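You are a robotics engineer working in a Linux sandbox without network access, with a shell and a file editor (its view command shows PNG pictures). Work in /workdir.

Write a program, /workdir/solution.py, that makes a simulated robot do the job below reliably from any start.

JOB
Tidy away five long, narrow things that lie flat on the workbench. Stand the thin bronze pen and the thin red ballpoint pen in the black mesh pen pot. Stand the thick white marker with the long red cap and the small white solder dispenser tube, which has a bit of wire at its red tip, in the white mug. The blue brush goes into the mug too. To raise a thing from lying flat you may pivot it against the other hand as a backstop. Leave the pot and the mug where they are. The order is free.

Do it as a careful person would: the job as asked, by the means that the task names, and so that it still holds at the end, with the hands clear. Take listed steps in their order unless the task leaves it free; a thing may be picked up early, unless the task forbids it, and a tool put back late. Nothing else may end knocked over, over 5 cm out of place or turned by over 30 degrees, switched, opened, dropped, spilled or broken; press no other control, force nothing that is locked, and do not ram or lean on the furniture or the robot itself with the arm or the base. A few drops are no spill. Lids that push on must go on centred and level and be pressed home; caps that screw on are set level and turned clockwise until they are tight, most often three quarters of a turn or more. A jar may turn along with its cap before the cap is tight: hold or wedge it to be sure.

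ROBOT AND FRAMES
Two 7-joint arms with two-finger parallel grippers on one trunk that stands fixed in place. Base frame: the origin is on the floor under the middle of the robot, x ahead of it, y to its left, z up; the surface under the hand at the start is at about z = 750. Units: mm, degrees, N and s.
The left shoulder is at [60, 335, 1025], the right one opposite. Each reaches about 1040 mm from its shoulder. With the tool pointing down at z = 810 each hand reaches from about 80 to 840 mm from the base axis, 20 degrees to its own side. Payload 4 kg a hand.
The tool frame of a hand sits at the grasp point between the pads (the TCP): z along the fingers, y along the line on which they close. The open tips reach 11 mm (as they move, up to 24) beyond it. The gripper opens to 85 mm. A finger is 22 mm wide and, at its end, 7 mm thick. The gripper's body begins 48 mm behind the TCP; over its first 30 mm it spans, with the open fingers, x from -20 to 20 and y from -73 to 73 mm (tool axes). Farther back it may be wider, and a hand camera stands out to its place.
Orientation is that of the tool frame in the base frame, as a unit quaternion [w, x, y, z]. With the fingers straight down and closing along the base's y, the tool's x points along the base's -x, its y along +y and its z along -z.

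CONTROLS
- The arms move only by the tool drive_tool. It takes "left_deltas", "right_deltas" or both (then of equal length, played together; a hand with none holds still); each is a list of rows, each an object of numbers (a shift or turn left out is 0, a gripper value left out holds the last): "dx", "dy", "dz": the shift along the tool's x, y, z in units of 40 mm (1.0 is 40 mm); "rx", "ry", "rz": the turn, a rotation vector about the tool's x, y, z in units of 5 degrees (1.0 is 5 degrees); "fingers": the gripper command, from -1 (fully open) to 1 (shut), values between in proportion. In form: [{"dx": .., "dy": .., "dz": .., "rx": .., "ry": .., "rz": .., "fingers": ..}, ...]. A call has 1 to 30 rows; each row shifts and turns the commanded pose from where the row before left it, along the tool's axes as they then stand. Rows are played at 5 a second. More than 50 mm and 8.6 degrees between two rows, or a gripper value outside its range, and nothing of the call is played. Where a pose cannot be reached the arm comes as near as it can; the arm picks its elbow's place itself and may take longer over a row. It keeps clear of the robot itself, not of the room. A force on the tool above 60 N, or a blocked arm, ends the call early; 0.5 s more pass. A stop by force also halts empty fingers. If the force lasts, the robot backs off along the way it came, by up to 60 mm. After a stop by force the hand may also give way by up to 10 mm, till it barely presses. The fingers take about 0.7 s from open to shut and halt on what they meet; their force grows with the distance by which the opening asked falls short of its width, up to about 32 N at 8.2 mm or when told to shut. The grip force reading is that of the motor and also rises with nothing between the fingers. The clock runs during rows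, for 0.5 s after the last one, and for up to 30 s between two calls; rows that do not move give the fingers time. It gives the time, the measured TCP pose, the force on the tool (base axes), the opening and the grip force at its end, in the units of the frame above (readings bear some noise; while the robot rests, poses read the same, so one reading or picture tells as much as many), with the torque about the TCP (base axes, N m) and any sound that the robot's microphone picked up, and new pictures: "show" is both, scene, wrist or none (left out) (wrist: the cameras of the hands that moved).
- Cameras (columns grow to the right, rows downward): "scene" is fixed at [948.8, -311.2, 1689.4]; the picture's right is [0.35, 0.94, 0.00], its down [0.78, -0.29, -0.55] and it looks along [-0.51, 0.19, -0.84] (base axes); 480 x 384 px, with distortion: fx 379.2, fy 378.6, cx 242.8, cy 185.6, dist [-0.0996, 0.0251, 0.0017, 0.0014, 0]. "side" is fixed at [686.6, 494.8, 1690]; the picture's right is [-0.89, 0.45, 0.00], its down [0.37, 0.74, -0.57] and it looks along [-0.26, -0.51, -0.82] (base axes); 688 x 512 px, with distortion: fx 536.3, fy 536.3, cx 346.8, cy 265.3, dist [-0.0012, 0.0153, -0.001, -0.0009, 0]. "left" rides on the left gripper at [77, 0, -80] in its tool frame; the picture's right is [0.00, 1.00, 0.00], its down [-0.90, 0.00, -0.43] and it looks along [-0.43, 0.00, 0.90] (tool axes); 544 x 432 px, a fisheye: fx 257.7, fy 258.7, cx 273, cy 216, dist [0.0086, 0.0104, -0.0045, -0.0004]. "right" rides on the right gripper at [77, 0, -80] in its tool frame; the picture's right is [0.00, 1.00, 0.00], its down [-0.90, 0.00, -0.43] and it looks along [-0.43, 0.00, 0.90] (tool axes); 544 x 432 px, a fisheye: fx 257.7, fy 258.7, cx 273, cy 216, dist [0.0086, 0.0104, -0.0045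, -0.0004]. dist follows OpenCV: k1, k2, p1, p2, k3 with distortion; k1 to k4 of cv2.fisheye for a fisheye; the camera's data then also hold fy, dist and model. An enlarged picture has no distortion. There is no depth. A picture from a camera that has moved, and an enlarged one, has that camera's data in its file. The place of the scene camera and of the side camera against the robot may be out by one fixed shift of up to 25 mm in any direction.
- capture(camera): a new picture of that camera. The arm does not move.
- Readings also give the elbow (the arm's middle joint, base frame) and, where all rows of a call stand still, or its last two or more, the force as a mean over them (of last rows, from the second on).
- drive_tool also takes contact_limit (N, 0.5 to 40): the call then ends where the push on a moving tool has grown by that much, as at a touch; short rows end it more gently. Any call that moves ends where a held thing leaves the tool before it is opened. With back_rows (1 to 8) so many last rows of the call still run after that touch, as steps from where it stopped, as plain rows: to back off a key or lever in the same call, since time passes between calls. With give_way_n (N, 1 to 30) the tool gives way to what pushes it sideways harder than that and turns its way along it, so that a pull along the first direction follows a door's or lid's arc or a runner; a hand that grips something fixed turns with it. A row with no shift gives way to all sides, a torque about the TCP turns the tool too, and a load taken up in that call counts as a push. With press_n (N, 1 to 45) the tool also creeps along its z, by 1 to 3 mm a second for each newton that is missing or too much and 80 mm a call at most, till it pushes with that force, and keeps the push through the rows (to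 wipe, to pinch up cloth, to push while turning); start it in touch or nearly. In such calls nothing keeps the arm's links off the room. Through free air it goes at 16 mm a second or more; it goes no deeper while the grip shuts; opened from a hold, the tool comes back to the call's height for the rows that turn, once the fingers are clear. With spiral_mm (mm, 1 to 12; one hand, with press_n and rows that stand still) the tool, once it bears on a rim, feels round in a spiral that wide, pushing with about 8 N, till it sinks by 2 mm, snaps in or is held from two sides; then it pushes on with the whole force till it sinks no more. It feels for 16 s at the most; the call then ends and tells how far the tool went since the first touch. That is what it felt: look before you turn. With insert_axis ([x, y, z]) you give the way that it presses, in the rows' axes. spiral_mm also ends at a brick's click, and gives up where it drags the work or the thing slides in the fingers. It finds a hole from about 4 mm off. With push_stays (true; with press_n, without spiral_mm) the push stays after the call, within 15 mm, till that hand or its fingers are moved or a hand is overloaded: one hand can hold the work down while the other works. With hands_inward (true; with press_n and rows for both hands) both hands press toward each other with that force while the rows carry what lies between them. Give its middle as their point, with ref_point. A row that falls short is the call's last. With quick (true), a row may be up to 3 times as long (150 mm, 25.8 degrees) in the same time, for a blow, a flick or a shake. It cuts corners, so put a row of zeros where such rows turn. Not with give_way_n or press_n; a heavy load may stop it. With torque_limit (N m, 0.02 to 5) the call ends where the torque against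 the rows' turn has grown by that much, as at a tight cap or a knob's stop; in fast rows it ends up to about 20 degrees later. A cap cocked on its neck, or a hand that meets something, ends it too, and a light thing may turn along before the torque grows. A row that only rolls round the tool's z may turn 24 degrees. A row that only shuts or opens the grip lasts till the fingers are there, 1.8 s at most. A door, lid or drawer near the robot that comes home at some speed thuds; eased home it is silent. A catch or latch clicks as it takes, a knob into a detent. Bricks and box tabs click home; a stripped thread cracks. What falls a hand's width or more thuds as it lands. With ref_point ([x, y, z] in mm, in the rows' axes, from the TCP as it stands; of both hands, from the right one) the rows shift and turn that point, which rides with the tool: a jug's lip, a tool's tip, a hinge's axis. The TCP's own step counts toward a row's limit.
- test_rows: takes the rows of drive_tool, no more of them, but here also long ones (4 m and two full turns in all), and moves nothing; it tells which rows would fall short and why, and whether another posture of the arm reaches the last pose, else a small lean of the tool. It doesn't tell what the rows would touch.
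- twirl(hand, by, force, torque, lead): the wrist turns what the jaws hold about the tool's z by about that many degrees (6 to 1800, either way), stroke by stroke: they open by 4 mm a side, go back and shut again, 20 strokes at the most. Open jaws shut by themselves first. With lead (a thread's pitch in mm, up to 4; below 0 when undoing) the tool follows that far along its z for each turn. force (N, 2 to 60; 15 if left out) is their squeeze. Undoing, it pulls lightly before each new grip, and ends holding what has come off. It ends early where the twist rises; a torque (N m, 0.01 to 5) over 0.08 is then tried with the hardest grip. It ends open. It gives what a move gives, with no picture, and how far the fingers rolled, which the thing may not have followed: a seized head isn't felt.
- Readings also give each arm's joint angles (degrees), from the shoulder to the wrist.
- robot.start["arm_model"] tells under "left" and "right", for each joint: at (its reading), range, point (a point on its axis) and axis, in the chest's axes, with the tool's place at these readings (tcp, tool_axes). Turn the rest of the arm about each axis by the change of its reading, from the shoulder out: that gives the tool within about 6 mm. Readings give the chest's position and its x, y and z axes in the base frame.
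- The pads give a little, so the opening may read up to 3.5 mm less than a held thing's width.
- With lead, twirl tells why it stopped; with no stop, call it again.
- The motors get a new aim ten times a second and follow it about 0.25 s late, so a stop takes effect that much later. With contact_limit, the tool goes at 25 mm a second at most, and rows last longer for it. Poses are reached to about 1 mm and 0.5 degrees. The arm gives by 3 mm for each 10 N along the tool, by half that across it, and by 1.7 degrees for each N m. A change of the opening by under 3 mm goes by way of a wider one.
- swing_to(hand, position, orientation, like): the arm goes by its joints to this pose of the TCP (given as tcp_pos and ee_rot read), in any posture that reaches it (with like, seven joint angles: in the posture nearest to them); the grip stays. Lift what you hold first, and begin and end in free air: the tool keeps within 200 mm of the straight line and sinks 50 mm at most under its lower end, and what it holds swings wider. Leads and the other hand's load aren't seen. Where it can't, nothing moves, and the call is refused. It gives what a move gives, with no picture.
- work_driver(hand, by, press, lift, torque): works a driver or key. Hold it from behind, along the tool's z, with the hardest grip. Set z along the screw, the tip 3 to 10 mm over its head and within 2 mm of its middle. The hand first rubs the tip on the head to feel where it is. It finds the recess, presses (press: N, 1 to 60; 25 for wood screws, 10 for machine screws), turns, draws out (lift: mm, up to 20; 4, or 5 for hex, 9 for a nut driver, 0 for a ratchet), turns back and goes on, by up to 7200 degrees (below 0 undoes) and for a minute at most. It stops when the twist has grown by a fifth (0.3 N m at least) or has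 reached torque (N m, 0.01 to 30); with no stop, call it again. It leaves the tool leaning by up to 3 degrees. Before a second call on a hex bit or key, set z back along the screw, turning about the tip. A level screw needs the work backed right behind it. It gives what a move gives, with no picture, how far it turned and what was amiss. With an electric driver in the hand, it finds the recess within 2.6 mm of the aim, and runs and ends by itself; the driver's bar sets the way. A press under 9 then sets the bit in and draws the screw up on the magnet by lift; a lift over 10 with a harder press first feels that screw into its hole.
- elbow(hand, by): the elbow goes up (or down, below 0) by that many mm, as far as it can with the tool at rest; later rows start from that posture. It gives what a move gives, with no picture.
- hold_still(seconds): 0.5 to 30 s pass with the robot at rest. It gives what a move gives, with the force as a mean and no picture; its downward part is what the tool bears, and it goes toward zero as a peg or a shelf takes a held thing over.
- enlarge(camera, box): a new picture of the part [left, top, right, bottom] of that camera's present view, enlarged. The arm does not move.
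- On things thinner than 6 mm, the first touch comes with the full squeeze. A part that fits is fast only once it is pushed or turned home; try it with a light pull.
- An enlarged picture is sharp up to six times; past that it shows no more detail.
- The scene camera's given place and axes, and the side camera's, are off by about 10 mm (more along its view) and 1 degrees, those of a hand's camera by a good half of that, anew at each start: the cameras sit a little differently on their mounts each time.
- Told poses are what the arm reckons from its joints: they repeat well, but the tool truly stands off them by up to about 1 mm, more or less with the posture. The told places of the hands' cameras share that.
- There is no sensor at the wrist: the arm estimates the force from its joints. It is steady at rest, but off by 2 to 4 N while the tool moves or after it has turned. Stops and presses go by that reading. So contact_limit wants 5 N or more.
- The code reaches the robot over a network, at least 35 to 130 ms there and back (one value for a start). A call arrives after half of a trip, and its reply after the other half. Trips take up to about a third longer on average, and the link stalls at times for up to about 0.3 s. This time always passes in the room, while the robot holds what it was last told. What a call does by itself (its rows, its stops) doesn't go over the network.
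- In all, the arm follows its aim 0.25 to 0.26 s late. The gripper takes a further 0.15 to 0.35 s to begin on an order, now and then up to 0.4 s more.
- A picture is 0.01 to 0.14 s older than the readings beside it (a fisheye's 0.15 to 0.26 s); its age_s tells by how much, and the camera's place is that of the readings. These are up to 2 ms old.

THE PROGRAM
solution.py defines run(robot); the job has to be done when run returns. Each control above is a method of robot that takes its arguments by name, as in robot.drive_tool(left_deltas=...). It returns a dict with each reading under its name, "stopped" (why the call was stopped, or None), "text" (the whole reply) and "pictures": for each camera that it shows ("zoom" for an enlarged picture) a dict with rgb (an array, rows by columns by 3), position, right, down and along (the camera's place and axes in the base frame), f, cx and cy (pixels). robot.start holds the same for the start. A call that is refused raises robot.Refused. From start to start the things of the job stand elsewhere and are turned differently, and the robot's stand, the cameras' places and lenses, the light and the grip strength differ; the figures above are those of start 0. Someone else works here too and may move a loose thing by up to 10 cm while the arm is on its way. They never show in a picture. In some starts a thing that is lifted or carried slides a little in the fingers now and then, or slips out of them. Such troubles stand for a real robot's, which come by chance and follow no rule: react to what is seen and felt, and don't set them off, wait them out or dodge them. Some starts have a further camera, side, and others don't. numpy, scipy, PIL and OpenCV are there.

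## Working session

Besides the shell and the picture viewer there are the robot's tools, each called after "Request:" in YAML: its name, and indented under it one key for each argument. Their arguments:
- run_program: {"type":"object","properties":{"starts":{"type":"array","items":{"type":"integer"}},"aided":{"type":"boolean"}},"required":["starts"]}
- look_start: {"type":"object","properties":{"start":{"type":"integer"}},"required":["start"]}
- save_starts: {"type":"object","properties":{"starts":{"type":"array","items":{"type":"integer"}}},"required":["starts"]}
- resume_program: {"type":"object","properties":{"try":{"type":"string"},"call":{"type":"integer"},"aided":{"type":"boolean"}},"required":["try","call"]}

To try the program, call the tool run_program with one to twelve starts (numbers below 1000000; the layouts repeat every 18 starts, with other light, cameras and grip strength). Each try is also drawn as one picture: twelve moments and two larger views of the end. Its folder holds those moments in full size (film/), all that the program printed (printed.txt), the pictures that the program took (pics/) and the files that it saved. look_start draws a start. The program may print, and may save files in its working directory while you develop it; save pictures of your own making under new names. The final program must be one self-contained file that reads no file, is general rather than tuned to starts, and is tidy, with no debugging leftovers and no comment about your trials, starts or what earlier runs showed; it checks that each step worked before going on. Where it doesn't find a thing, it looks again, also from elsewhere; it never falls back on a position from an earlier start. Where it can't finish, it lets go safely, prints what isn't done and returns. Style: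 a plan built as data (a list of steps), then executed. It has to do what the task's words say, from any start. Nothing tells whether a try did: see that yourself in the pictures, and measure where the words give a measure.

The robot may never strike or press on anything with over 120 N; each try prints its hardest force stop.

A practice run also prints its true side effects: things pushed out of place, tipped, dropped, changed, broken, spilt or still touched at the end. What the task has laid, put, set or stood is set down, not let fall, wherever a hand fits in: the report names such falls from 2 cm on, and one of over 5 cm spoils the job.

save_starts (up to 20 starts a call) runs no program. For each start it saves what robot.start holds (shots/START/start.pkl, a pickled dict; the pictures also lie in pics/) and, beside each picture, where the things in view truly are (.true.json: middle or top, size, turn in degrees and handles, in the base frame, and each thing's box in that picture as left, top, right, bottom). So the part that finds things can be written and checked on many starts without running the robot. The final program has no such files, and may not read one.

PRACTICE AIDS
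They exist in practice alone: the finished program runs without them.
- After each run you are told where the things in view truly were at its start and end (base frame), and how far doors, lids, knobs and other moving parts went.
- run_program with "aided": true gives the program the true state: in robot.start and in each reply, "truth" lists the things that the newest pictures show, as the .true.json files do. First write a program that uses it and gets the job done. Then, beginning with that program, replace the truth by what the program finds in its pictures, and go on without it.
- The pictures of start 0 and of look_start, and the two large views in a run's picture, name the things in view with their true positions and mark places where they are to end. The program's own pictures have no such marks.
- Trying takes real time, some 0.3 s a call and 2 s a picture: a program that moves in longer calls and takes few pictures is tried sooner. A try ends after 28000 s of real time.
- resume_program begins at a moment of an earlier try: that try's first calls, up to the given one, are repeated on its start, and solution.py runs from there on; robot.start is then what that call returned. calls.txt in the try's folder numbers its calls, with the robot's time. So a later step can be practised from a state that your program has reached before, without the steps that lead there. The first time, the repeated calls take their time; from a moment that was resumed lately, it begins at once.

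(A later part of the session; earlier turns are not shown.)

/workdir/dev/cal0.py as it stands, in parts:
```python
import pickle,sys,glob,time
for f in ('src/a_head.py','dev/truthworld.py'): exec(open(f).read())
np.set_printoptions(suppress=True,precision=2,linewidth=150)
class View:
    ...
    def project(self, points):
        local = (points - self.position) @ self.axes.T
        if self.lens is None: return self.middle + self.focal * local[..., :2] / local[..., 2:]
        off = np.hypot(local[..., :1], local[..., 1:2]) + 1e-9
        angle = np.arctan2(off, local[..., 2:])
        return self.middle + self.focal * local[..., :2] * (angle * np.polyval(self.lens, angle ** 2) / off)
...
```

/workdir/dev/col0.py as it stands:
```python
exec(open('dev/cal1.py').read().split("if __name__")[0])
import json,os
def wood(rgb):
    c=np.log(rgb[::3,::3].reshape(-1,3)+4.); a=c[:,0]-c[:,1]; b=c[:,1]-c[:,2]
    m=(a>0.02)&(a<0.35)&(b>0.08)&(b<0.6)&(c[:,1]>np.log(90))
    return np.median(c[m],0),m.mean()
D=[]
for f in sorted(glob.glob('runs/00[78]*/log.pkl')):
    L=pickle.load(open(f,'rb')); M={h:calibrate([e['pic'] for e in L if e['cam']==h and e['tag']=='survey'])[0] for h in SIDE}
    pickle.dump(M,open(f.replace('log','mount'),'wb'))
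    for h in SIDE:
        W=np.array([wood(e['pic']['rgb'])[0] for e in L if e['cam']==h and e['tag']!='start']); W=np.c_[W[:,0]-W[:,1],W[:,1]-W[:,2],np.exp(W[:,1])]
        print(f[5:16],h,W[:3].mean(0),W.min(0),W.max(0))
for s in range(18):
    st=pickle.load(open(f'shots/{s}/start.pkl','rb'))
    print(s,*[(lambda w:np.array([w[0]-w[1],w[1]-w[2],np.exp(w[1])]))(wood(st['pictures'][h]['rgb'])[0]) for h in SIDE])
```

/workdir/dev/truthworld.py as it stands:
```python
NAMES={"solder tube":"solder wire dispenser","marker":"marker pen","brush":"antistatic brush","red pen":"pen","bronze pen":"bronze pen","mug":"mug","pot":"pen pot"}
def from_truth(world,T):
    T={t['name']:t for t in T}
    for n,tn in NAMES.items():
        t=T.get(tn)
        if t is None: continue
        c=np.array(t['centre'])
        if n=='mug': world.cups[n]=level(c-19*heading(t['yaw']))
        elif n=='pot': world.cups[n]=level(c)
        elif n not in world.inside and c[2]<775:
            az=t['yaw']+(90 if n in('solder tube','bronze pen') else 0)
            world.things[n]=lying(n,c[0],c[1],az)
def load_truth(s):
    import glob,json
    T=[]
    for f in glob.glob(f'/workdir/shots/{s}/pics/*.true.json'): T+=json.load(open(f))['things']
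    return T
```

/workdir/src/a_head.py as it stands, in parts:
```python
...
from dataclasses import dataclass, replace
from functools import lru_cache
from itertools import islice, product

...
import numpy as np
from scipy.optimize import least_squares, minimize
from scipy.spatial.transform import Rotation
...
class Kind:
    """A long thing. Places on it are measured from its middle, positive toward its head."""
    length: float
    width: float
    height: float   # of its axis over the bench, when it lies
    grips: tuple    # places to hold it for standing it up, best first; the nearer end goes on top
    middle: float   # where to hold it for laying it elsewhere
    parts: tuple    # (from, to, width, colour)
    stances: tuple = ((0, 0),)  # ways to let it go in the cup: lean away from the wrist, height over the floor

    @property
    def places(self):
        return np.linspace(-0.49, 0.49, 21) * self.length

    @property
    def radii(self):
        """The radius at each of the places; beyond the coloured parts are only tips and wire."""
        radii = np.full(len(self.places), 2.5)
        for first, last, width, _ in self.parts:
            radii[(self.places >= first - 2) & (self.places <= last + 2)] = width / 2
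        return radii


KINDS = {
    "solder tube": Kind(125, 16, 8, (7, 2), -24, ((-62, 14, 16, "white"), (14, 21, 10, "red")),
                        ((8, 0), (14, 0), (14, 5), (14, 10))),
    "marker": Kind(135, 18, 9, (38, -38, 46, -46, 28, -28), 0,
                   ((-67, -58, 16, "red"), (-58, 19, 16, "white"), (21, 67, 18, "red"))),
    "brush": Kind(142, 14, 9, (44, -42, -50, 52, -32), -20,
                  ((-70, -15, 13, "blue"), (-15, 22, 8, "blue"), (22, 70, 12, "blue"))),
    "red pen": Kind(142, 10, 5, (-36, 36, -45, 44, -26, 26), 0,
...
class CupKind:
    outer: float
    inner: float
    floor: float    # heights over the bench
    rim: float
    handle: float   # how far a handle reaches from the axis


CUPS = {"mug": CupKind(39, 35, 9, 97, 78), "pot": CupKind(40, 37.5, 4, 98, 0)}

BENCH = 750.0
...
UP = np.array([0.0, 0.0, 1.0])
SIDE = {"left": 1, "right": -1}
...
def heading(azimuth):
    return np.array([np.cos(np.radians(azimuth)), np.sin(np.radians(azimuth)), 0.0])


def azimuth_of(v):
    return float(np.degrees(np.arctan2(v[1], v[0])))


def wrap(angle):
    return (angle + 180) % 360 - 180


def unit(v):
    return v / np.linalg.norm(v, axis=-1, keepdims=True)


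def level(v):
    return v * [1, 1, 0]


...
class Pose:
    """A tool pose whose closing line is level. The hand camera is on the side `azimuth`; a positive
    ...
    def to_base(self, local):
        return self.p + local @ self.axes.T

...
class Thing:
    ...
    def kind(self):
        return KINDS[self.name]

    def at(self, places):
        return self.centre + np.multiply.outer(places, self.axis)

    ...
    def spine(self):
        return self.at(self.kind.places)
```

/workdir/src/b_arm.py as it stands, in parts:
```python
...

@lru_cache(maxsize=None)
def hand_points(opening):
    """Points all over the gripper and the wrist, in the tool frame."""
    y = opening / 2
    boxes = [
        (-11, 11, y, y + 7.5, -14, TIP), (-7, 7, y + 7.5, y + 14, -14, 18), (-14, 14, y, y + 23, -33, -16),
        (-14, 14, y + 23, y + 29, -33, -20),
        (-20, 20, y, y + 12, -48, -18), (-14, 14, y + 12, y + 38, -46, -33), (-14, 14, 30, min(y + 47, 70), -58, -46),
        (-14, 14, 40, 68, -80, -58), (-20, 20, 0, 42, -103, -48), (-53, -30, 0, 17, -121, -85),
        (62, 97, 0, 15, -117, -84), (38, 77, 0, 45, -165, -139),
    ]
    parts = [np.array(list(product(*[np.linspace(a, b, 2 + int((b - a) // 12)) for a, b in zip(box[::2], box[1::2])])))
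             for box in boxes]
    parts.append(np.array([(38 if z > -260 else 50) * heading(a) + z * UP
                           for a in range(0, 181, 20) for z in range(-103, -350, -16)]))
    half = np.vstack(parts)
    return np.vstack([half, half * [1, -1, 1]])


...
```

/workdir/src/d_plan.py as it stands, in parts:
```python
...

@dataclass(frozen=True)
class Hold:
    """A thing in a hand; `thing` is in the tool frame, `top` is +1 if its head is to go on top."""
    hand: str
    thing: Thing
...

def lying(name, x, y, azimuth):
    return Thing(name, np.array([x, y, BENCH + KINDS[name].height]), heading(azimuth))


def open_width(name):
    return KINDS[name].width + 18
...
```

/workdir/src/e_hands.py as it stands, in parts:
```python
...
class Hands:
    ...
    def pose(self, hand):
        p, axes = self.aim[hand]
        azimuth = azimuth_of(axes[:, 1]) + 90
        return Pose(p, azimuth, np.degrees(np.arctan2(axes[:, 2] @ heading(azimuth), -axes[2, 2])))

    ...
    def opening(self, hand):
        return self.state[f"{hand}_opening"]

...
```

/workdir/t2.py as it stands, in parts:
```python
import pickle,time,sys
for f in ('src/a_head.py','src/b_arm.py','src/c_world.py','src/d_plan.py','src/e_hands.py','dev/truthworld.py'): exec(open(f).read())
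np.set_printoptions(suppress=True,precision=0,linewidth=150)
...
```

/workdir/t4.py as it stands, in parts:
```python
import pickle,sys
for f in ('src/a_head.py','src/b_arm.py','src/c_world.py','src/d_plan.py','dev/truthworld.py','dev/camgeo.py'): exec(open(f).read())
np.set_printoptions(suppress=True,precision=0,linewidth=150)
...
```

```bash
cd /workdir && export OMP_NUM_THREADS=1 && cat > dev/col1.py <<'E'
exec(open('dev/col0.py').read().split("D=[]")[0])
class W_: 
    def __init__(s): s.cups={};s.things={};s.inside={}
S={}; strips={n:[] for n in KINDS}
for f in sorted(glob.glob('runs/00[78]*/log.pkl')):
    L=pickle.load(open(f,'rb')); M=pickle.load(open(f.replace('log','mount'),'rb'))
    for e in L:
        if e['tag'] not in('survey','hover','low'): continue
        v=View(e['pic'],M[e['cam']]); w=W_(); from_truth(w,e['truth']); wd=wood(v.rgb)[0]; C=(np.log(v.rgb+4.)-wd).astype(np.float32)
        for n,t in w.things.items():
            uv=v.project(t.spine)
            if e['tag']=='survey':
                if uv[:,1].max()>255 or uv[:,1].min()<3 or np.linalg.norm(uv-v.middle,axis=1).max()>250 or np.linalg.norm(t.centre-v.position)>500: continue
            elif n!=e['name']: continue
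            side=unit(np.cross(t.axis,t.centre-v.position))
            U,V=np.meshgrid(np.arange(-80,80,.5),np.arange(-16,16,.5)); p=v.project(t.at(U)+V[...,None]*side).astype(np.float32)
            im=cv2.remap(v.rgb,p,None,cv2.INTER_CUBIC)[...,::-1].copy(); im[32,::6]=(0,255,0); im[:8,160]=0
            strips[n].append((e['tag'],im))
            for a,b,wi,c in t.kind.parts:
                P=t.at(np.arange(a+2,b-1,2.))[:,None]+np.array([-.25,0,.25])[:,None]*wi*side
                S.setdefault((n,c,e['tag']=='survey'),[]).append(cv2.remap(C,v.project(P).astype(np.float32),None,cv2.INTER_LINEAR).reshape(-1,3))
for k,x in sorted(S.items()):
    x=np.vstack(x); F=np.c_[x[:,0]-x[:,1],x[:,1]-x[:,2],x[:,1]]; print(k,len(x),*np.percentile(F,[10,50,90],axis=0).T)
rng=np.random.default_rng(0); cols=[]
for n,l in strips.items():
    a=[i for t,i in l if t=='survey']; b=[i for t,i in l if t!='survey']
    cols.append(np.vstack([a[i] for i in np.linspace(0,len(a)-1,7).astype(int)]+[b[i] for i in np.linspace(0,len(b)-1,9).astype(int)]))
cv2.imwrite('v/a.png',np.hstack(cols))
E
timeout 500 python dev/col1.py
```

```text
Traceback (most recent call last):
  File "/workdir/dev/col1.py", line 9, in <module>
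    v=View(e['pic'],M[e['cam']]); w=W_(); from_truth(w,e['truth']); wd=wood(v.rgb)[0]; C=(np.log(v.rgb+4.)-wd).astype(np.float32)
                                          ~~~~~~~~~~^^^^^^^^^^^^^^
  File "<string>", line 12, in from_truth
NameError: name 'lying' is not defined. Did you mean: 'Thing'?
```

View /workdir/v/a.png

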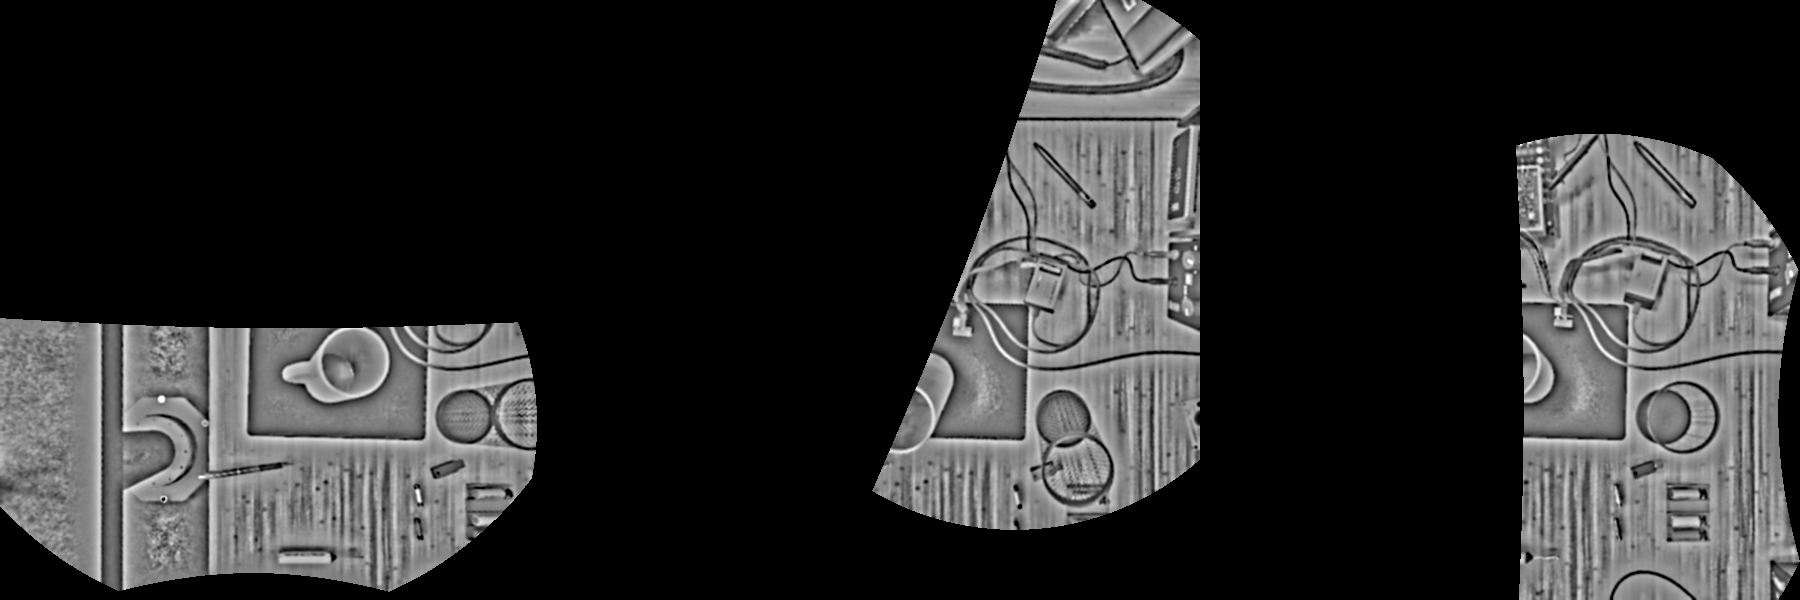

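```bash
cd /workdir && export OMP_NUM_THREADS=1 && sed -i "s#for f in ('src/a_head.py','dev/truthworld.py')#for f in ('src/a_head.py','src/d_plan.py','dev/truthworld.py')#" dev/cal0.py && timeout 500 python dev/col1.py
```

```text
('bronze pen', 'bronze', False) 2184 [0.06 0.12 0.18] [0.02 0.09 0.16] [-0.91 -0.63 -0.21]
('bronze pen', 'bronze', True) 2016 [-0.    0.08  0.15] [0.01 0.1  0.17] [-0.68 -0.27 -0.01]
('brush', 'blue', False) 2376 [-0.9  -0.82 -0.65] [-0.83 -0.76 -0.68] [-1.05 -0.73 -0.54]
('brush', 'blue', True) 1782 [-0.76 -0.64 -0.42] [-0.74 -0.68 -0.59] [-0.86 -0.61 -0.46]
('marker', 'red', False) 900 [0.14 0.69 0.9 ] [-0.33 -0.25 -0.19] [-1.44 -1.1  -0.43]
('marker', 'red', True) 375 [0.39 0.69 0.87] [-0.26 -0.22 -0.19] [-1.41 -1.05 -0.61]
('marker', 'white', False) 1332 [-0.19 -0.15 -0.08] [-0.26 -0.22 -0.13] [-0.14  0.09  0.21]
('marker', 'white', True) 555 [-0.17 -0.14 -0.11] [-0.24 -0.22 -0.2 ] [-0.16  0.08  0.23]
('red pen', 'black', False) 864 [-0.19 -0.14  0.01] [-0.29 -0.24 -0.12] [-1.64 -1.18 -0.83]
('red pen', 'black', True) 576 [-0.15 -0.07  0.07] [-0.25 -0.17 -0.06] [-1.56 -1.11 -0.56]
('red pen', 'red', False) 2052 [0.24 0.6  0.81] [-0.31 -0.24 -0.18] [-1.26 -0.92 -0.52]
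('red pen', 'red', True) 1368 [0.21 0.45 0.71] [-0.26 -0.19 -0.1 ] [-1.22 -0.8  -0.42]
('solder tube', 'red', False) 108 [-0.13  1.18  1.5 ] [-0.64 -0.44 -0.22] [-1.82 -1.51 -0.05]
('solder tube', 'red', True) 96 [0.54 1.03 1.33] [-0.49 -0.36 -0.17] [-1.68 -1.4  -0.77]
('solder tube', 'white', False) 1998 [-0.19 -0.16 -0.14] [-0.3  -0.24 -0.19] [-0.18  0.17  0.27]
('solder tube', 'white', True) 1776 [-0.17 -0.14 -0.1 ] [-0.25 -0.22 -0.15] [-0.15  0.16  0.24]
```

View /workdir/v/a.png

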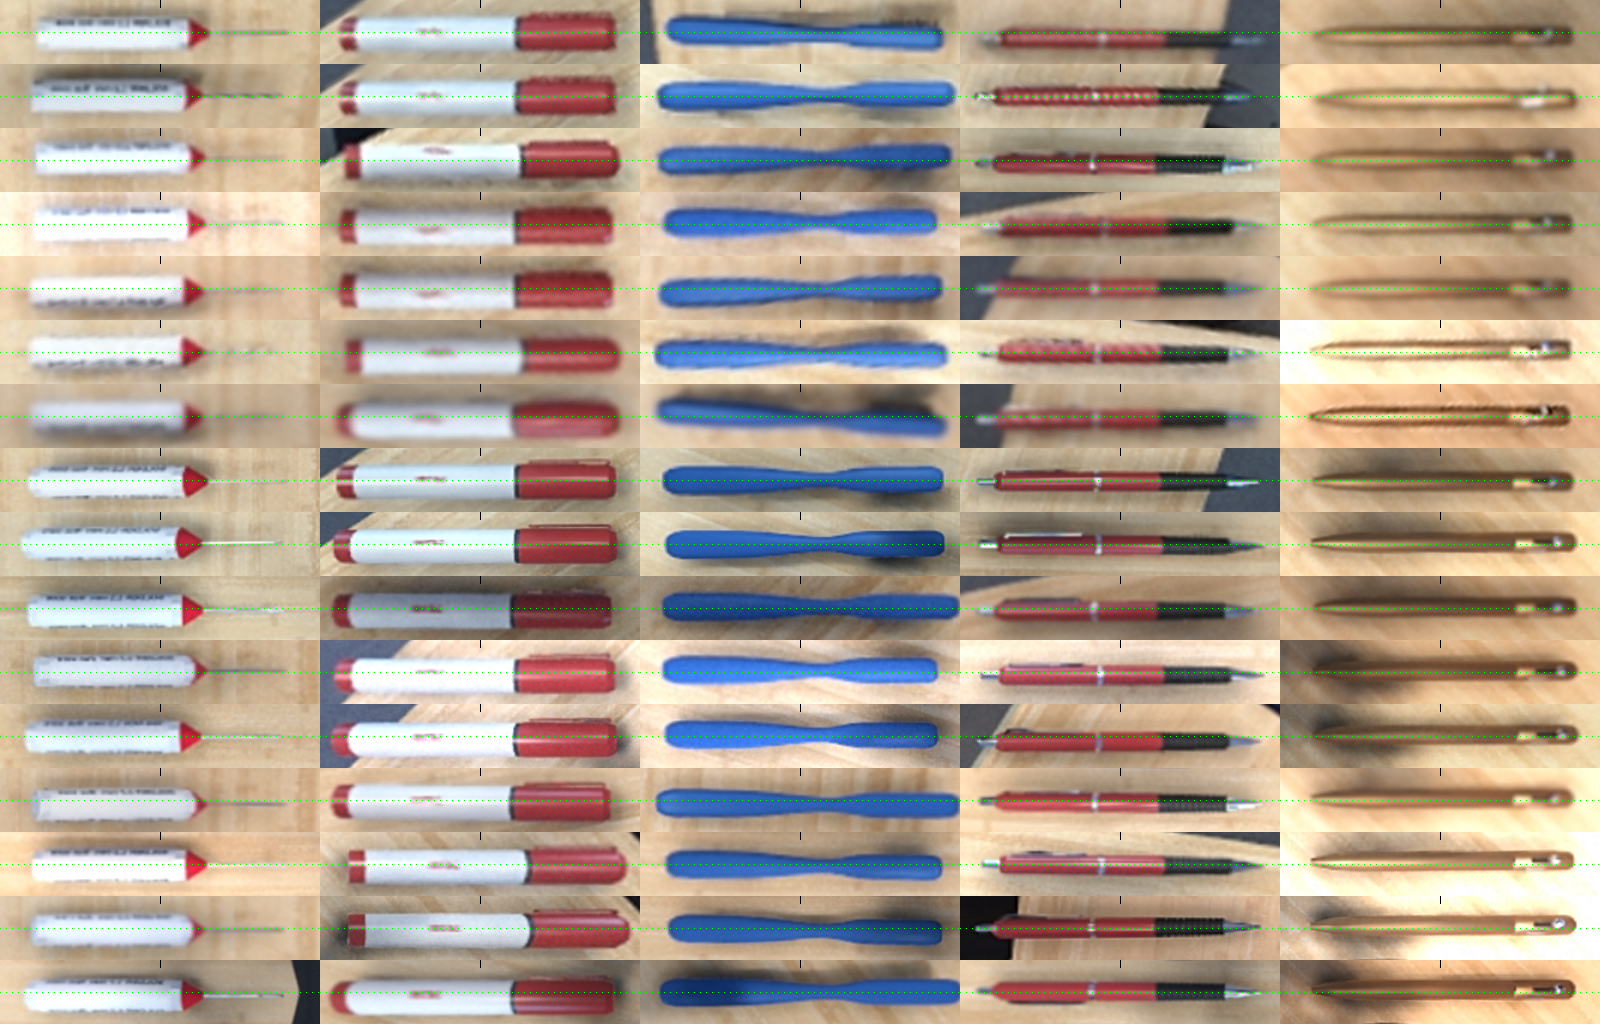

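```bash
cd /workdir && export OMP_NUM_THREADS=1 && python - <<'E'
s=open('src/a_head.py').read()
s=s.replace("from itertools import islice, product","from itertools import combinations, islice, product")
s=s.replace("from functools import lru_cache","from functools import cached_property, lru_cache")
s=s.replace("from scipy.optimize import least_squares, minimize","from scipy.optimize import least_squares")
s=s.replace('''    stances: tuple = ((0, 0),)  # ways to let it go in the cup: lean away from the wrist, height over the floor
''','''    stances: tuple = ((0, 0),)  # ways to let it go in the cup: lean away from the wrist, height over the floor
    slope: float = 0.0          # how its head rises, when it lies
''')
s=s.replace('''        return radii

''','''        return radii

    @property
    def marks(self):
        """Where to look at it: place, width, colour and number of the part."""
        return [np.array(column) for column in zip(*[
            (place, width, COLOURS.index(colour), number) for number, (first, last, width, colour) in enumerate(self.parts)
            for place in np.linspace(first + 1, last - 1, 2 + (last - first) // 6)])]

''',1)
s=s.replace('''KINDS = {''','''COLOURS = ("red", "blue", "white", "black", "bronze")
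KINDS = {''')
s=s.replace('''((-62, 14, 16, "white"), (14, 21, 10, "red")),''','''((-62, -24, 16, "white"), (-24, 13, 16, "white"), (13, 20, 11, "red")),''')
s=s.replace('''    "brush": Kind(142, 14, 9, (44, -42, -50, 52, -32), -20,
                  ((-70, -15, 13, "blue"), (-15, 22, 8, "blue"), (22, 70, 12, "blue"))),''','''    "brush": Kind(142, 14, 10, (44, -42, -50, 52, -32), -20,
                  ((-70, -15, 13, "blue"), (-15, 26, 8, "blue"), (26, 70, 12, "blue")), slope=6.5),''')
s=s.replace('''    handle: float   # how far a handle reaches from the axis
''','''    handle: float   # how far a handle reaches from the axis
    colour: str
''')
s=s.replace('CupKind(39, 35, 9, 97, 78)','CupKind(39, 35, 9, 97, 78, "white")').replace('CupKind(40, 37.5, 4, 98, 0)','CupKind(40, 37, 4, 98, 0, "black")')
s=s.replace('''    return np.array([np.cos(np.radians(azimuth)), np.sin(np.radians(azimuth)), 0.0])''','''    angle = np.radians(azimuth)
    return np.stack([np.cos(angle), np.sin(angle), np.zeros_like(angle)], axis=-1)''')
s=s.replace('''@dataclass(frozen=True)
class Thing:
    name: str''','''@dataclass(frozen=True)
class Thing:
    """A long thing, or with rows of centres and axes many guesses at it."""
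    name: str''')
s=s.replace('''        return self.at(self.kind.places)
''','''        return self.at(self.kind.places)


def lying(name, x, y, azimuth):
    kind = KINDS[name]
    centre = np.stack(np.broadcast_arrays(x, y, BENCH + kind.height), axis=-1)
    return Thing(name, centre, unit(heading(azimuth) + np.tan(np.radians(kind.slope)) * UP))
''')
open('src/a_head.py','w').write(s)
s=open('src/d_plan.py').read()
s=s.replace('''def lying(name, x, y, azimuth):
    return Thing(name, np.array([x, y, BENCH + KINDS[name].height]), heading(azimuth))


''','')
open('src/d_plan.py','w').write(s)
s=open('src/b_arm.py').read()
s=s.replace('''@lru_cache(maxsize=None)
def hand_points(opening):
    """Points all over the gripper and the wrist, in the tool frame."""
    y = opening / 2
    boxes = [''','''def hand_boxes(opening):
    """One half of the hand as boxes in the tool frame, the finger first: the ranges of x, y and z."""
    y = opening / 2
    return [''')
s=s.replace('''    ]
    parts = [np.array(list(product(*[np.linspace(a, b, 2 + int((b - a) // 12)) for a, b in zip(box[::2], box[1::2])])))
             for box in boxes]''','''    ]


def box_points(box, step):
    return np.array(list(product(*[np.linspace(a, b, 2 + int((b - a) // step)) for a, b in zip(box[::2], box[1::2])])))


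@lru_cache(maxsize=None)
def hand_points(opening):
    """Points all over the gripper and the wrist, in the tool frame."""
    parts = [box_points(box, 12) for box in hand_boxes(opening)]''')
open('src/b_arm.py','w').write(s)
E
cat > src/b_see.py <<'E'
# ---------------------------------------------------------------- seeing

def ramp(x, zero, one):
    return np.clip((x - zero) / (one - zero), 0, 1)


def wood_colour(rgb):
    """The logarithm of the bench's colour in a picture, against which other colours are judged."""
    colours = np.log(rgb[::3, ::3].reshape(-1, 3) + 6.0)
    red, green, blue = colours.T
    wooden = (abs(red - green - 0.18) < 0.16) & (abs(green - blue - 0.33) < 0.25) & (green > np.log(90))
    return np.median(colours[wooden], axis=0) if wooden.mean() > 0.04 else np.log([225.0, 200.0, 167.0])


class View:
    """A hand camera's picture. `mount` corrects the camera's told place: a shift and a turn in its own axes."""

    def __init__(self, picture, mount):
        self.picture, self.rgb = picture, picture["rgb"]
        axes = np.array([picture[key] for key in ("right", "down", "along")])
        self.position = picture["position"] + mount[:3] @ axes
        self.axes = Rotation.from_rotvec(mount[3:], degrees=True).as_matrix() @ axes
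        self.focal = np.array([picture["f"], picture.get("fy", picture["f"])])
        self.middle = np.array([picture["cx"], picture["cy"]])
        self.lens = np.r_[picture["dist"][::-1], 1] if "dist" in picture else None
        self.open = np.ones(self.rgb.shape[:2], np.float32)

    def project(self, points):
        local = (points - self.position) @ self.axes.T
        if self.lens is None:
            return self.middle + self.focal * local[..., :2] / np.maximum(local[..., 2:], 1)
        off = np.hypot(local[..., :1], local[..., 1:2]) + 1e-9
        angle = np.arctan2(off, local[..., 2:])
        return self.middle + self.focal * local[..., :2] * (angle * np.polyval(self.lens, angle ** 2) / off)

    def on_bench(self, pixels):
        spread = (pixels - self.middle) / self.focal
        angle = off = np.linalg.norm(spread, axis=-1, keepdims=True)
        for _ in range(4):
            angle = off / np.polyval(self.lens, angle ** 2)
        ray = np.concatenate([spread / off * np.sin(angle), np.cos(angle)], axis=-1) @ self.axes
        return self.position + ray * (BENCH - self.position[2]) / ray[..., 2:]

    def blank_hand(self, pose, opening):
        """Mark what the fingers and the lens's dark corners hide."""
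        rows, columns = np.indices(self.open.shape)
        self.open[np.hypot(columns - self.middle[0], rows - self.middle[1]) > 1.04 * self.focal[0]] = 0
        for box, mirror in product(hand_boxes(opening)[:-3], (1, -1)):
            pixels = self.project(pose.to_base(box_points(box, 15) * [1, mirror, 1]))
            cv2.fillConvexPoly(self.open, cv2.convexHull(pixels.astype(np.int32)), 0)
        return self

    def sample(self, image, points):
        """An image's values where the points show in it; 0 outside."""
        pixels = self.project(points).astype(np.float32).reshape(1, -1, 2)
        values = [cv2.remap(image, pixels[:, i:i + 30000], None, cv2.INTER_LINEAR)[0] for i in range(0, pixels.shape[1], 30000)]
        return np.concatenate(values).reshape(points.shape[:-1] + image.shape[2:])

    @cached_property
    def tones(self):
        """Lightness, redness and yellowness relative to the wood."""
        smooth = cv2.GaussianBlur(self.rgb.astype(np.float32), None, 0.6 if self.lens is not None else 1.5)
        red, green, blue = np.moveaxis(np.log(smooth + 6) - wood_colour(self.rgb), 2, 0)
        return np.dstack([green, red - green, green - blue]).astype(np.float32)

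    @cached_property
    def colours(self):
        """How well each pixel passes for each of the COLOURS, from 0 to 1."""
        light, red, yellow = np.moveaxis(self.tones, 2, 0)
        warm = red + yellow
        return np.dstack([
            ramp(red, 0.05, 0.35) * ramp(yellow, 0.08, -0.08),
            ramp(warm, -0.75, -1.1) * ramp(light, -1.9, -1.4),
            ramp(warm, -0.1, -0.27) * ramp(warm, -1.0, -0.7) * ramp(red, 0.15, 0) * ramp(light, -1.6, -0.7),
            ramp(light, -0.45, -0.95) * ramp(red, 0.4, 0.15) * ramp(warm, -1.3, -0.9),
            ramp(warm, -0.15, 0.05) * ramp(yellow, -0.14, -0.02) * ramp(red, 0.6, 0.4) * ramp(light, 0.1, -0.25)])


def bench_grid(corner, size, step):
    x, y = np.meshgrid(*[np.arange(0, length, step) + start for start, length in zip(corner, size)])
    return np.dstack([x, y, np.full(x.shape, BENCH)])


def calibrate(views):
    """The mount correction with which the bench's grain falls on the same places in all of a camera's views."""
    step, corner = 1.5, np.mean([view.position[:2] for view in views], axis=0) - 450
    grid, mount = bench_grid(corner, (900, 900), step), np.zeros(6)
    usable = [(view.sample(cv2.erode(view.open, np.ones((21, 21)), borderValue=0), grid) > 0.9)
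              & (np.linalg.norm(level(grid - view.position), axis=2) < 420) for view in views]

    def grain(view):
        grey = np.log(view.sample(view.rgb.mean(axis=2), grid) + 10)
        detail = cv2.GaussianBlur(grey, None, 1) - cv2.GaussianBlur(grey, None, 6)
        return np.clip(128 + 50 * detail / (np.sqrt(cv2.GaussianBlur(detail ** 2, None, 8)) + 0.01), 0, 255).astype(np.uint8)

    def misfit(mount):
        moved = [View(view.picture, mount) for view in views]
        return np.concatenate([((moved[i].on_bench(a) - moved[j].on_bench(b)) @ ways).ravel() for i, j, a, b, ways in pairs]
                              + [mount / [15, 15, 15, 2, 2, 2]])

    for levels, slack in ((3, 2.0), (1, 0.5)):
        moved, pairs = [View(view.picture, mount) for view in views], []
        images = [grain(view) for view in moved]
        for i, j in combinations(range(len(views)), 2):
            spots = cv2.goodFeaturesToTrack(images[i], 250, 0.02, 12, mask=np.uint8(usable[i] & usable[j]), blockSize=9)
            if spots is None:
                continue
            others, found, error = cv2.calcOpticalFlowPyrLK(images[i], images[j], spots, None, maxLevel=levels)
            good = (found[:, 0] > 0) & (error[:, 0] < 22)
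            a, b = [np.c_[corner + step * cells[good, 0], np.full(good.sum(), BENCH)] for cells in (spots, others)]
            apart = unit(level(views[i].position - views[j].position))
            pairs.append((i, j, moved[i].project(a), moved[j].project(b), np.column_stack([apart, np.cross(UP, apart)])))
        for scale in (2 * slack, 0.7 * slack):
            mount = least_squares(misfit, mount, loss="cauchy", f_scale=scale, x_scale=[8, 8, 8, 1, 1, 1], max_nfev=25, ftol=1e-5).x
    return mount


def outline_match(views, points, tangents, widths, colours, cup=None):
    """For points along a rod: from 0 to 1, how far the views show its colour there and an edge on both sides.
    `cup` is the middle of a rim and its radius, for a rod that can only be seen through that rim."""
    total, weight = 0.005, 0.05
    for view in views:
        sight = view.position - points
        distance = np.linalg.norm(sight, axis=-1, keepdims=True)
        across = np.cross(tangents, sight / distance)
        slant = np.linalg.norm(across, axis=-1, keepdims=True) + 1e-6
        side = across / slant * widths[:, None]
        front, beyond = points + 0.43 * np.cross(side, tangents), side * (0.5 + 2.2 / widths[:, None])
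        inner, outer = np.stack([front + side / 4, front - side / 4]), np.stack([points + beyond, points - beyond])
        step = (((view.sample(view.tones, inner) - view.sample(view.tones, outer)) * [1, 1.6, 1.6]) ** 2).sum(axis=-1)
        coloured = np.zeros(step.shape)
        for colour in set(colours):
            coloured[..., colours == colour] = view.sample(view.colours[..., colour], inner[..., colours == colour, :])
        seen = view.sample(view.open, front) * np.minimum(1, 4 * slant[..., 0]) * np.minimum(1, 330 / distance[..., 0]) ** 3
        if cup:
            crossing = points + sight * np.maximum(0, cup[0][2] - points[..., 2:]) / sight[..., 2:]
            seen = seen * ((points[..., 2] > cup[0][2]) | (np.linalg.norm(crossing - cup[0], axis=-1) < cup[1]))
        total, weight = total + seen * np.sqrt((coloured * step / (step + 0.06)).prod(axis=0)), weight + seen
    return total / weight


def likeness(views, guesses, cup=None):
    """From 0 to 1, how well each guess at a thing matches the views."""
    places, widths, colours, part = guesses.kind.marks
    axes = guesses.axis[..., None, :]
    match = outline_match(views, guesses.centre[..., None, :] + places[:, None] * axes, axes, widths, colours, cup)
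    parts = np.stack([match[..., part == number].mean(axis=-1) for number in range(part[-1] + 1)])
    return 0.7 * match.mean(axis=-1) + 0.3 * parts.min(axis=0)


def climb(score, start, steps, rounds=6):
    """The best score near `start`, and its parameters. `score` takes the parameters as columns."""
    best, steps = np.array(start, float), np.array(steps, float)
    moves = np.array(list(product((0, -1, 1, -2, 2) if len(best) < 4 else (0, -1, 1), repeat=len(best))))
    for _ in range(rounds):
        guesses = best + moves * steps
        scores = score(*guesses.T)
        best, steps = guesses[scores.argmax()], steps * 0.62
    return float(scores.max()), best


def distinct_best(guesses, scores, apart, count):
    """The best rows of guesses, no two of them alike to within `apart` in every column."""
    guesses, chosen = guesses[np.argsort(-scores)], []
    while len(guesses) and len(chosen) < count:
        chosen.append(guesses[0])
        guesses = guesses[(np.abs(guesses - guesses[0]) > apart).any(axis=1)]
    return chosen


def fit_lying(views, thing):
    """The likeness and the place of a lying thing that is close to where it is thought to be."""
    score, best = climb(lambda *guess: likeness(views, lying(thing.name, *guess)),
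                        (*thing.centre[:2], azimuth_of(thing.axis)), (2.5, 2.5, 2.5))
    return score, lying(thing.name, *best)


def find_lying(views, name):
    """The likeness and the place of the best match for a lying thing anywhere in the views."""
    kind, found = KINDS[name], []
    places, _, colours, _ = [column[::3] for column in kind.marks]
    for view in views:
        grid = bench_grid(view.position[:2] - 420, (840, 840), 3.0) + (kind.height + 2) * UP
        maps = view.sample(view.colours[..., colours[2]] * view.open, grid)
        tones = view.sample(view.tones, grid)
        narrow = maps * np.linalg.norm((tones - cv2.blur(tones, (9, 9))) * [1, 1.6, 1.6], axis=2).clip(0, 0.3)
        narrow *= maps - cv2.blur(maps, (13, 13)) > 0.1
        seeds = grid.reshape(-1, 3)[np.argsort(-narrow, axis=None)[:min(1500, 1 + (narrow > 0.05).sum())]]
        azimuths = np.tile(np.arange(0, 360, 5.0), len(seeds))
        centres = np.repeat(seeds, 72, axis=0) - places[2] * heading(azimuths)
        scores = np.ones(len(centres))
        for place, colour in zip(places, colours):
            scores *= 0.25 + view.sample(view.colours[..., colour], centres + place * heading(azimuths))
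            keep = np.argsort(-scores)[:max(3000, int(0.6 * len(scores)))]
            centres, azimuths, scores = centres[keep], azimuths[keep], scores[keep]
        guesses = np.c_[centres[:, :2], azimuths]
        for guess in distinct_best(guesses, likeness([view], lying(name, *guesses.T)), (15, 15, 20), 3):
            found.append(fit_lying([view], lying(name, *guess))[1])
    found = sorted(found, key=lambda thing: -likeness(views, thing))[:3]
    return max((fit_lying(views, thing) for thing in found), key=lambda item: item[0])


def cup_likeness(views, name, x, y):
    """From 0 to 1, how well the views show the cup's rim, and its body under the rim."""
    cup, around = CUPS[name], heading(np.arange(0, 360, 12.0))
    foot, colour = np.stack(np.broadcast_arrays(x, y, BENCH), axis=-1)[..., None, :], COLOURS.index(cup.colour)
    width = cup.outer - cup.inner
    rim = foot + (cup.rim - width / 2) * UP + (cup.inner + width / 2) * around
    match = outline_match(views, rim, np.cross(UP, around), np.full(30, width), np.full(30, colour)).mean(axis=-1)
    body = foot + (cup.inner * around + 65 * UP if cup.handle else 24 * around + cup.floor * UP)[::3]
    filled = sum(view.sample(view.colours[..., colour] * view.open, body).mean(axis=-1) for view in views)
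    return match * ramp(filled / (0.05 + sum(view.sample(view.open, body).mean(axis=-1) for view in views)), 0.1, 0.6)


def fit_cup(views, name, centre):
    score, best = climb(lambda x, y: cup_likeness(views, name, x, y), centre[:2], (2, 2), rounds=5)
    return score, np.r_[best, 0]


def find_cup(views, name):
    """The likeness and the place of the best match for a cup anywhere in the views."""
    cup, found = CUPS[name], []
    ring = np.abs(np.hypot(*np.mgrid[-25:26, -25:26]) * 2 - (cup.inner + cup.outer) / 2)
    kernel = np.where(ring < 2, 1 / (ring < 2).sum(), 0) - np.where(abs(ring - 6) < 1.5, 1 / (abs(ring - 6) < 1.5).sum(), 0)
    for view in views:
        grid = bench_grid(view.position[:2] - 330, (660, 660), 2.0) + (cup.rim - 2) * UP
        shade = view.sample(view.colours[..., COLOURS.index(cup.colour)] * view.open, grid)
        seeds = grid.reshape(-1, 3)[np.argsort(-cv2.filter2D(shade, -1, kernel), axis=None)[:800], :2]
        found += distinct_best(seeds, cup_likeness([view], name, *seeds.T), (10, 10), 3)
    found = sorted(found, key=lambda centre: -cup_likeness(views, name, *centre))[:3]
    return max((fit_cup(views, name, centre) for centre in found), key=lambda item: item[0])


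E
cat > dev/lib.py <<'E'
import pickle,sys,glob,time,os,json
for f in ('src/a_head.py','src/b_arm.py','src/b_see.py','src/c_world.py','src/d_plan.py','src/e_hands.py','dev/truthworld.py'): exec(compile(open(f).read(),f,'exec'))
np.set_printoptions(suppress=True,precision=2,linewidth=170)
def pose_of(e):
    p,axes=e['aim']; az=azimuth_of(axes[:,1])+90
    return Pose(p,az,np.degrees(np.arctan2(axes[:,2]@heading(az),-axes[2,2])))
def view_of(e,M):
    v=View(e['pic'],M[e['cam']])
    return v.blank_hand(pose_of(e),e['state'][e['cam']+'_opening']) if v.lens is not None else v
def logs(pat='runs/00[78]*'):
    for f in sorted(glob.glob(pat+'/log.pkl')):
        L=pickle.load(open(f,'rb')); m=f.replace('log.pkl','mount.pkl')
        if not os.path.exists(m):
            pickle.dump({h:calibrate([view_of(e,{h:np.zeros(6)}) for e in L if e['cam']==h and e['tag']=='survey']) for h in SIDE},open(m,'wb'))
        yield f[5:-8],L,pickle.load(open(m,'rb'))
class TW:
    def __init__(s,T): s.cups={};s.things={};s.inside={}; from_truth(s,T)
def err(t,u): d=t.centre-u.centre; return np.array([d@u.axis,d@np.cross(UP,u.axis),wrap(azimuth_of(t.axis)-azimuth_of(u.axis))]).round(1)
E
rm runs/*/mount.pkl; cat > t5.py <<'E'
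exec(open('dev/lib.py').read())
for r,L,M in logs():
    S=[e for e in L if e['tag']=='survey']; V=[view_of(e,M) for e in S]; w=TW(sum((e['truth'] for e in S),[]))
    print(r,M['left'],M['right'])
    for n in KINDS:
        t=time.time(); s,th=find_lying(V,n); print('  ',n,round(s,2),err(th,w.things[n]),round(time.time()-t,1),end=';')
    print()
    for n in CUPS:
        t=time.time(); s,c=find_cup(V,n); print('  ',n,round(s,2),(c-w.cups[n])[:2].round(1),round(time.time()-t,1),end=';')
    print()
ims=[]
for e in [e for e in L if e['tag'] in('survey','hover','over')][4:10]:
    v=view_of(e,M); im=v.rgb[...,::-1].copy(); im[...,1]=np.where(v.open>0,im[...,1],im[...,1]//2+100); ims.append(im)
cv2.imwrite('v/a.png',np.vstack([np.hstack(ims[:3]),np.hstack(ims[3:])]))
E
timeout 550 python t5.py
```

```text
007_start0 [ 3.2  -1.   -5.    0.18  0.23  0.06] [-1.44 -1.23  5.6  -0.76 -0.13  0.74]
   solder tube 0.67 [ 0.7  0.3 -1. ] 3.3;   marker 0.57 [ 1.   1.8 -0.8] 3.5;   brush 0.8 [ 0.2  0.2 -0.4] 3.1;   red pen 0.59 [ 0.6  0.6 -0.9] 2.8;   bronze pen 0.48 [928.4 766.8 -45. ] 2.6;
   mug 0.62 [-1.9 -1.3] 0.9;   pot 0.36 [2. 1.] 0.9;
008_start1 [-0.35 -3.96  3.22  0.42 -0.05 -0.57] [ 3.05  2.15  9.09 -0.96 -0.23  0.04]
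   solder tube 0.71 [-1.9 -0.5 -0.3] 2.3;   marker 0.63 [ 0.7  0.  -0.4] 3.3;   brush 0.84 [-0.9 -0.3 -0.3] 2.9;   red pen 0.72 [ 1.3  2.1 -0.5] 3.0;   bronze pen 0.56 [ 12.6   0.6 179.9] 2.4;
   mug 0.63 [-1.4 -1.7] 1.3;   pot 0.48 [-1.1 -1.4] 1.3;
008_start2 [ 0.49  3.91  9.17 -0.33  0.08  0.11] [ 1.92  6.46 12.09  0.27 -0.24  0.13]
   solder tube 0.7 [-0.7 -0.9 -0.1] 2.9;   marker 0.71 [-3.1  1.9  0. ] 2.7;   brush 0.82 [ 1.5 -0.6 -0.1] 2.3;   red pen 0.77 [ 2.2  1.7 -0.1] 2.7;   bronze pen 0.62 [-377.8  309.1  -47. ] 2.3;
   mug 0.56 [-0.8 -1.9] 1.2;   pot 0.43 [-0.4 -1.4] 1.3;
008_start3 [-3.96  2.66  4.47 -0.37 -0.02  0.56] [-2.34  0.4   7.37  0.08 -0.22  0.35]
   solder tube 0.44 [ -40.1 -412.5   -5.1] 3.3;   marker 0.58 [1.4 1.4 0.3] 3.8;   brush 0.77 [-0.4 -1.1 -0.1] 3.6;   red pen 0.78 [1.2 1.9 0.4] 3.5;   bronze pen 0.47 [928.9 765.4 -42.7] 3.2;
   mug 0.67 [-0.9  1.1] 1.4;   pot 0.4 [-0.1 -0.6] 1.4;
008_start5 [-8.31 -1.99  0.28  0.34  0.66 -0.24] [ 2.17  4.11  1.39 -0.25  0.11 -0.2 ]
   solder tube 0.62 [-110.3  155.4  -79.2] 3.7;   marker 0.63 [-0.9  0.5 -0.1] 3.9;   brush 0.73 [1.5 1.3 0.3] 3.3;   red pen 0.59 [1.  1.4 0.5] 3.1;   bronze pen 0.55 [-356.7  288.6  132.6] 3.3;
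   mug 0.63 [ 0.2 -0.1] 1.2;   pot 0.36 [ 384.3 -494.6] 1.2;
008_start7 [  0.12   3.75 -10.54  -0.3    0.13   0.4 ] [-7.79 -4.18  7.18  0.1  -1.13  0.05]
   solder tube 0.54 [-1.  -0.2 -0.4] 3.4;   marker 0.31 [-33.8   0.5 179.7] 3.6;   brush 0.66 [-4.7  0.8 -0.3] 2.9;   red pen 0.76 [2.1 1.5 1.1] 2.1;   bronze pen 0.47 [928.3 765.8 -43.7] 2.6;
   mug 0.55 [-1.6 -0.7] 1.3;   pot 0.33 [-0.5  0.1] 1.3;
008_start9 [ 1.45  7.5   4.49  0.32  0.56 -0.5 ] [ 3.04 -0.16 -3.3  -0.76  0.3   0.27]
   solder tube 0.71 [-1.5 -0.1 -0.1] 3.2;   marker 0.66 [0.2 2.4 0.2] 3.4;   brush 0.73 [ 3.1 -0.1 -0.5] 3.1;   red pen 0.7 [ 2.4  0.5 -0.7] 2.9;   bronze pen 0.62 [  7.1   0.2 179.7] 2.3;
   mug 0.65 [-1.3 -1.7] 1.2;   pot 0.5 [-2.6 -1.4] 1.2;
```

View /workdir/v/a.png

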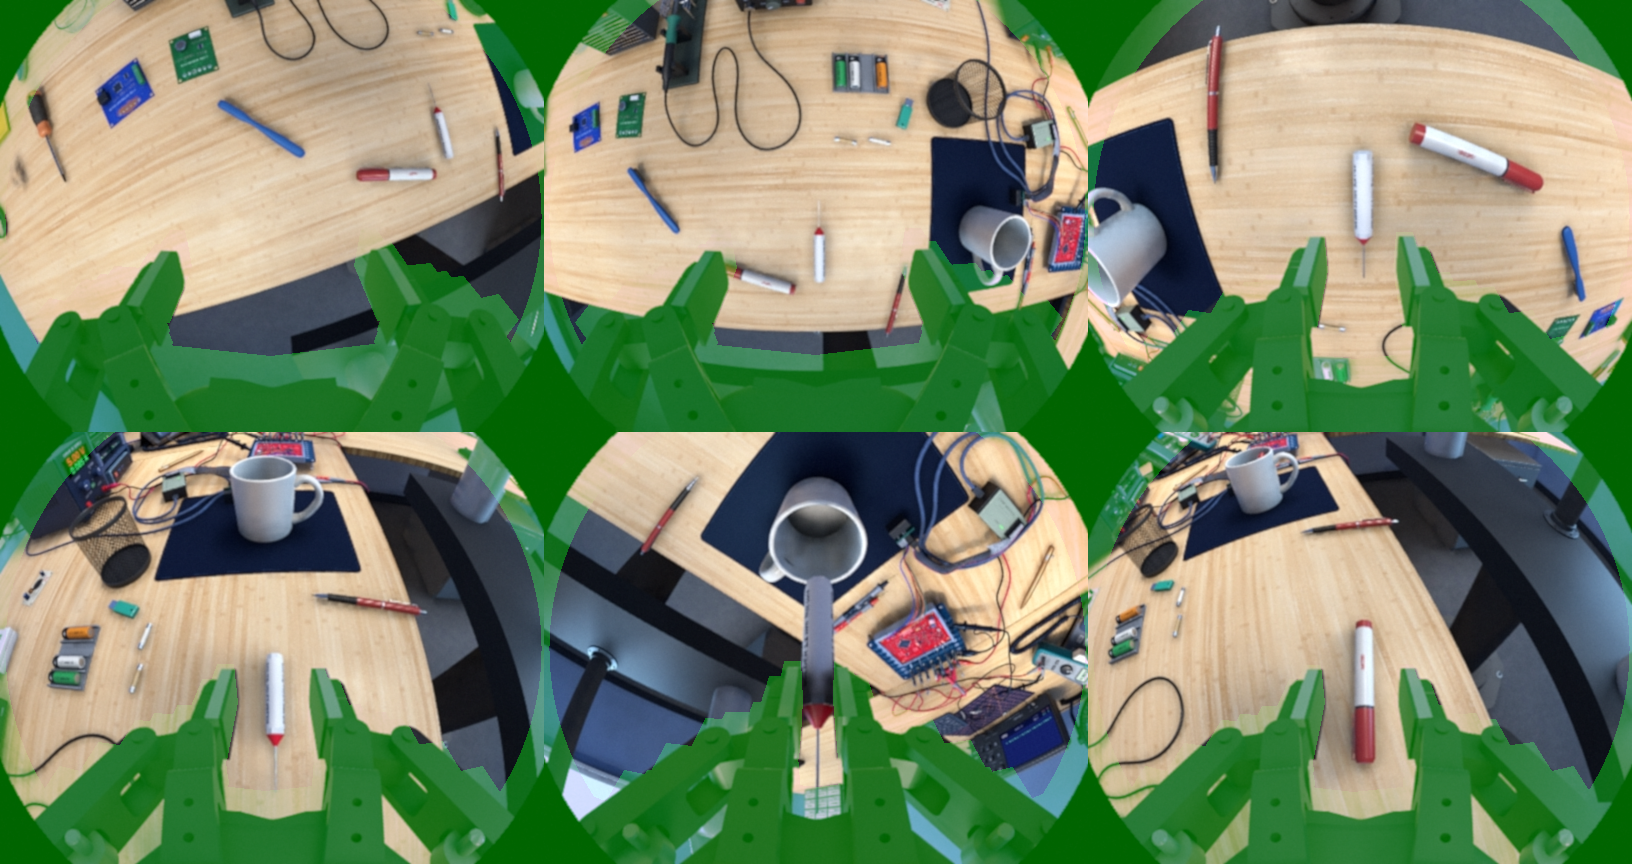

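```bash
cd /workdir && export OMP_NUM_THREADS=1 && cat >> dev/lib.py <<'E'
def strip(v,t,k=2):
    side=unit(np.cross(t.axis,t.centre-v.position)); U,V=np.meshgrid(np.arange(-85,85,1/k),np.arange(-20,20,1/k))
    return v.sample(v.rgb,t.at(U)+V[...,None]*side)[...,::-1].copy()
def label(im,s): cv2.putText(im,s,(2,11),0,.42,(0,0,0),3); cv2.putText(im,s,(2,11),0,.42,(0,255,255),1); return im
def grid(ims,cols,out='v/a.png'):
    ims=ims+[ims[0]*0]*(-len(ims)%cols); cv2.imwrite(out,np.vstack([np.hstack(ims[i:i+cols]) for i in range(0,len(ims),cols)]))
E
cat > t5.py <<'E'
exec(open('dev/lib.py').read())
ims=[]
for r,L,M in logs():
    S=[e for e in L if e['tag']=='survey']; V=[view_of(e,M) for e in S]; w=TW(sum((e['truth'] for e in S),[]))
    for n in ('solder tube','marker','bronze pen'):
        s,th=find_lying(V,n); s0,t0=fit_lying(V,w.things[n])
        if np.abs(err(th,w.things[n])).max()>6:
            for t,sc in ((th,s),(t0,s0)):
                sv=[likeness([v],t) for v in V]; o=np.argsort([-v.sample(v.open,t.spine).mean()/np.linalg.norm(v.position-t.centre) for v in V])[:2]
                ims+=[label(strip(V[i],t),f'{r[4:]} {n[:6]} {sc:.2f} v{i} {sv[i]:.2f} {t.centre[:2].round()}') for i in o]
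    print(r,fit_cup(V,'pot',w.cups['pot'])[0],[round(float(cup_likeness([v],'pot',*w.cups['pot'][:2])),2) for v in V])
grid(ims,4)
E
timeout 550 python t5.py
```

```text
007_start0 0.35669798351996745 [0.12, 0.13, 0.09, 0.49, 0.47, 0.02]
008_start1 0.48223973611016085 [0.37, 0.21, 0.25, 0.51, 0.46, 0.15]
008_start2 0.4283591546860563 [0.28, 0.14, 0.33, 0.48, 0.37, 0.13]
008_start3 0.3961613652292691 [0.23, 0.15, 0.19, 0.36, 0.56, 0.42]
008_start5 0.2956164229537837 [0.17, 0.1, 0.12, 0.27, 0.47, 0.02]
008_start7 0.33370273564684694 [0.09, 0.08, 0.0, 0.34, 0.55, 0.1]
008_start9 0.5029923613161802 [0.32, 0.31, 0.3, 0.1, 0.0, 0.28]
```

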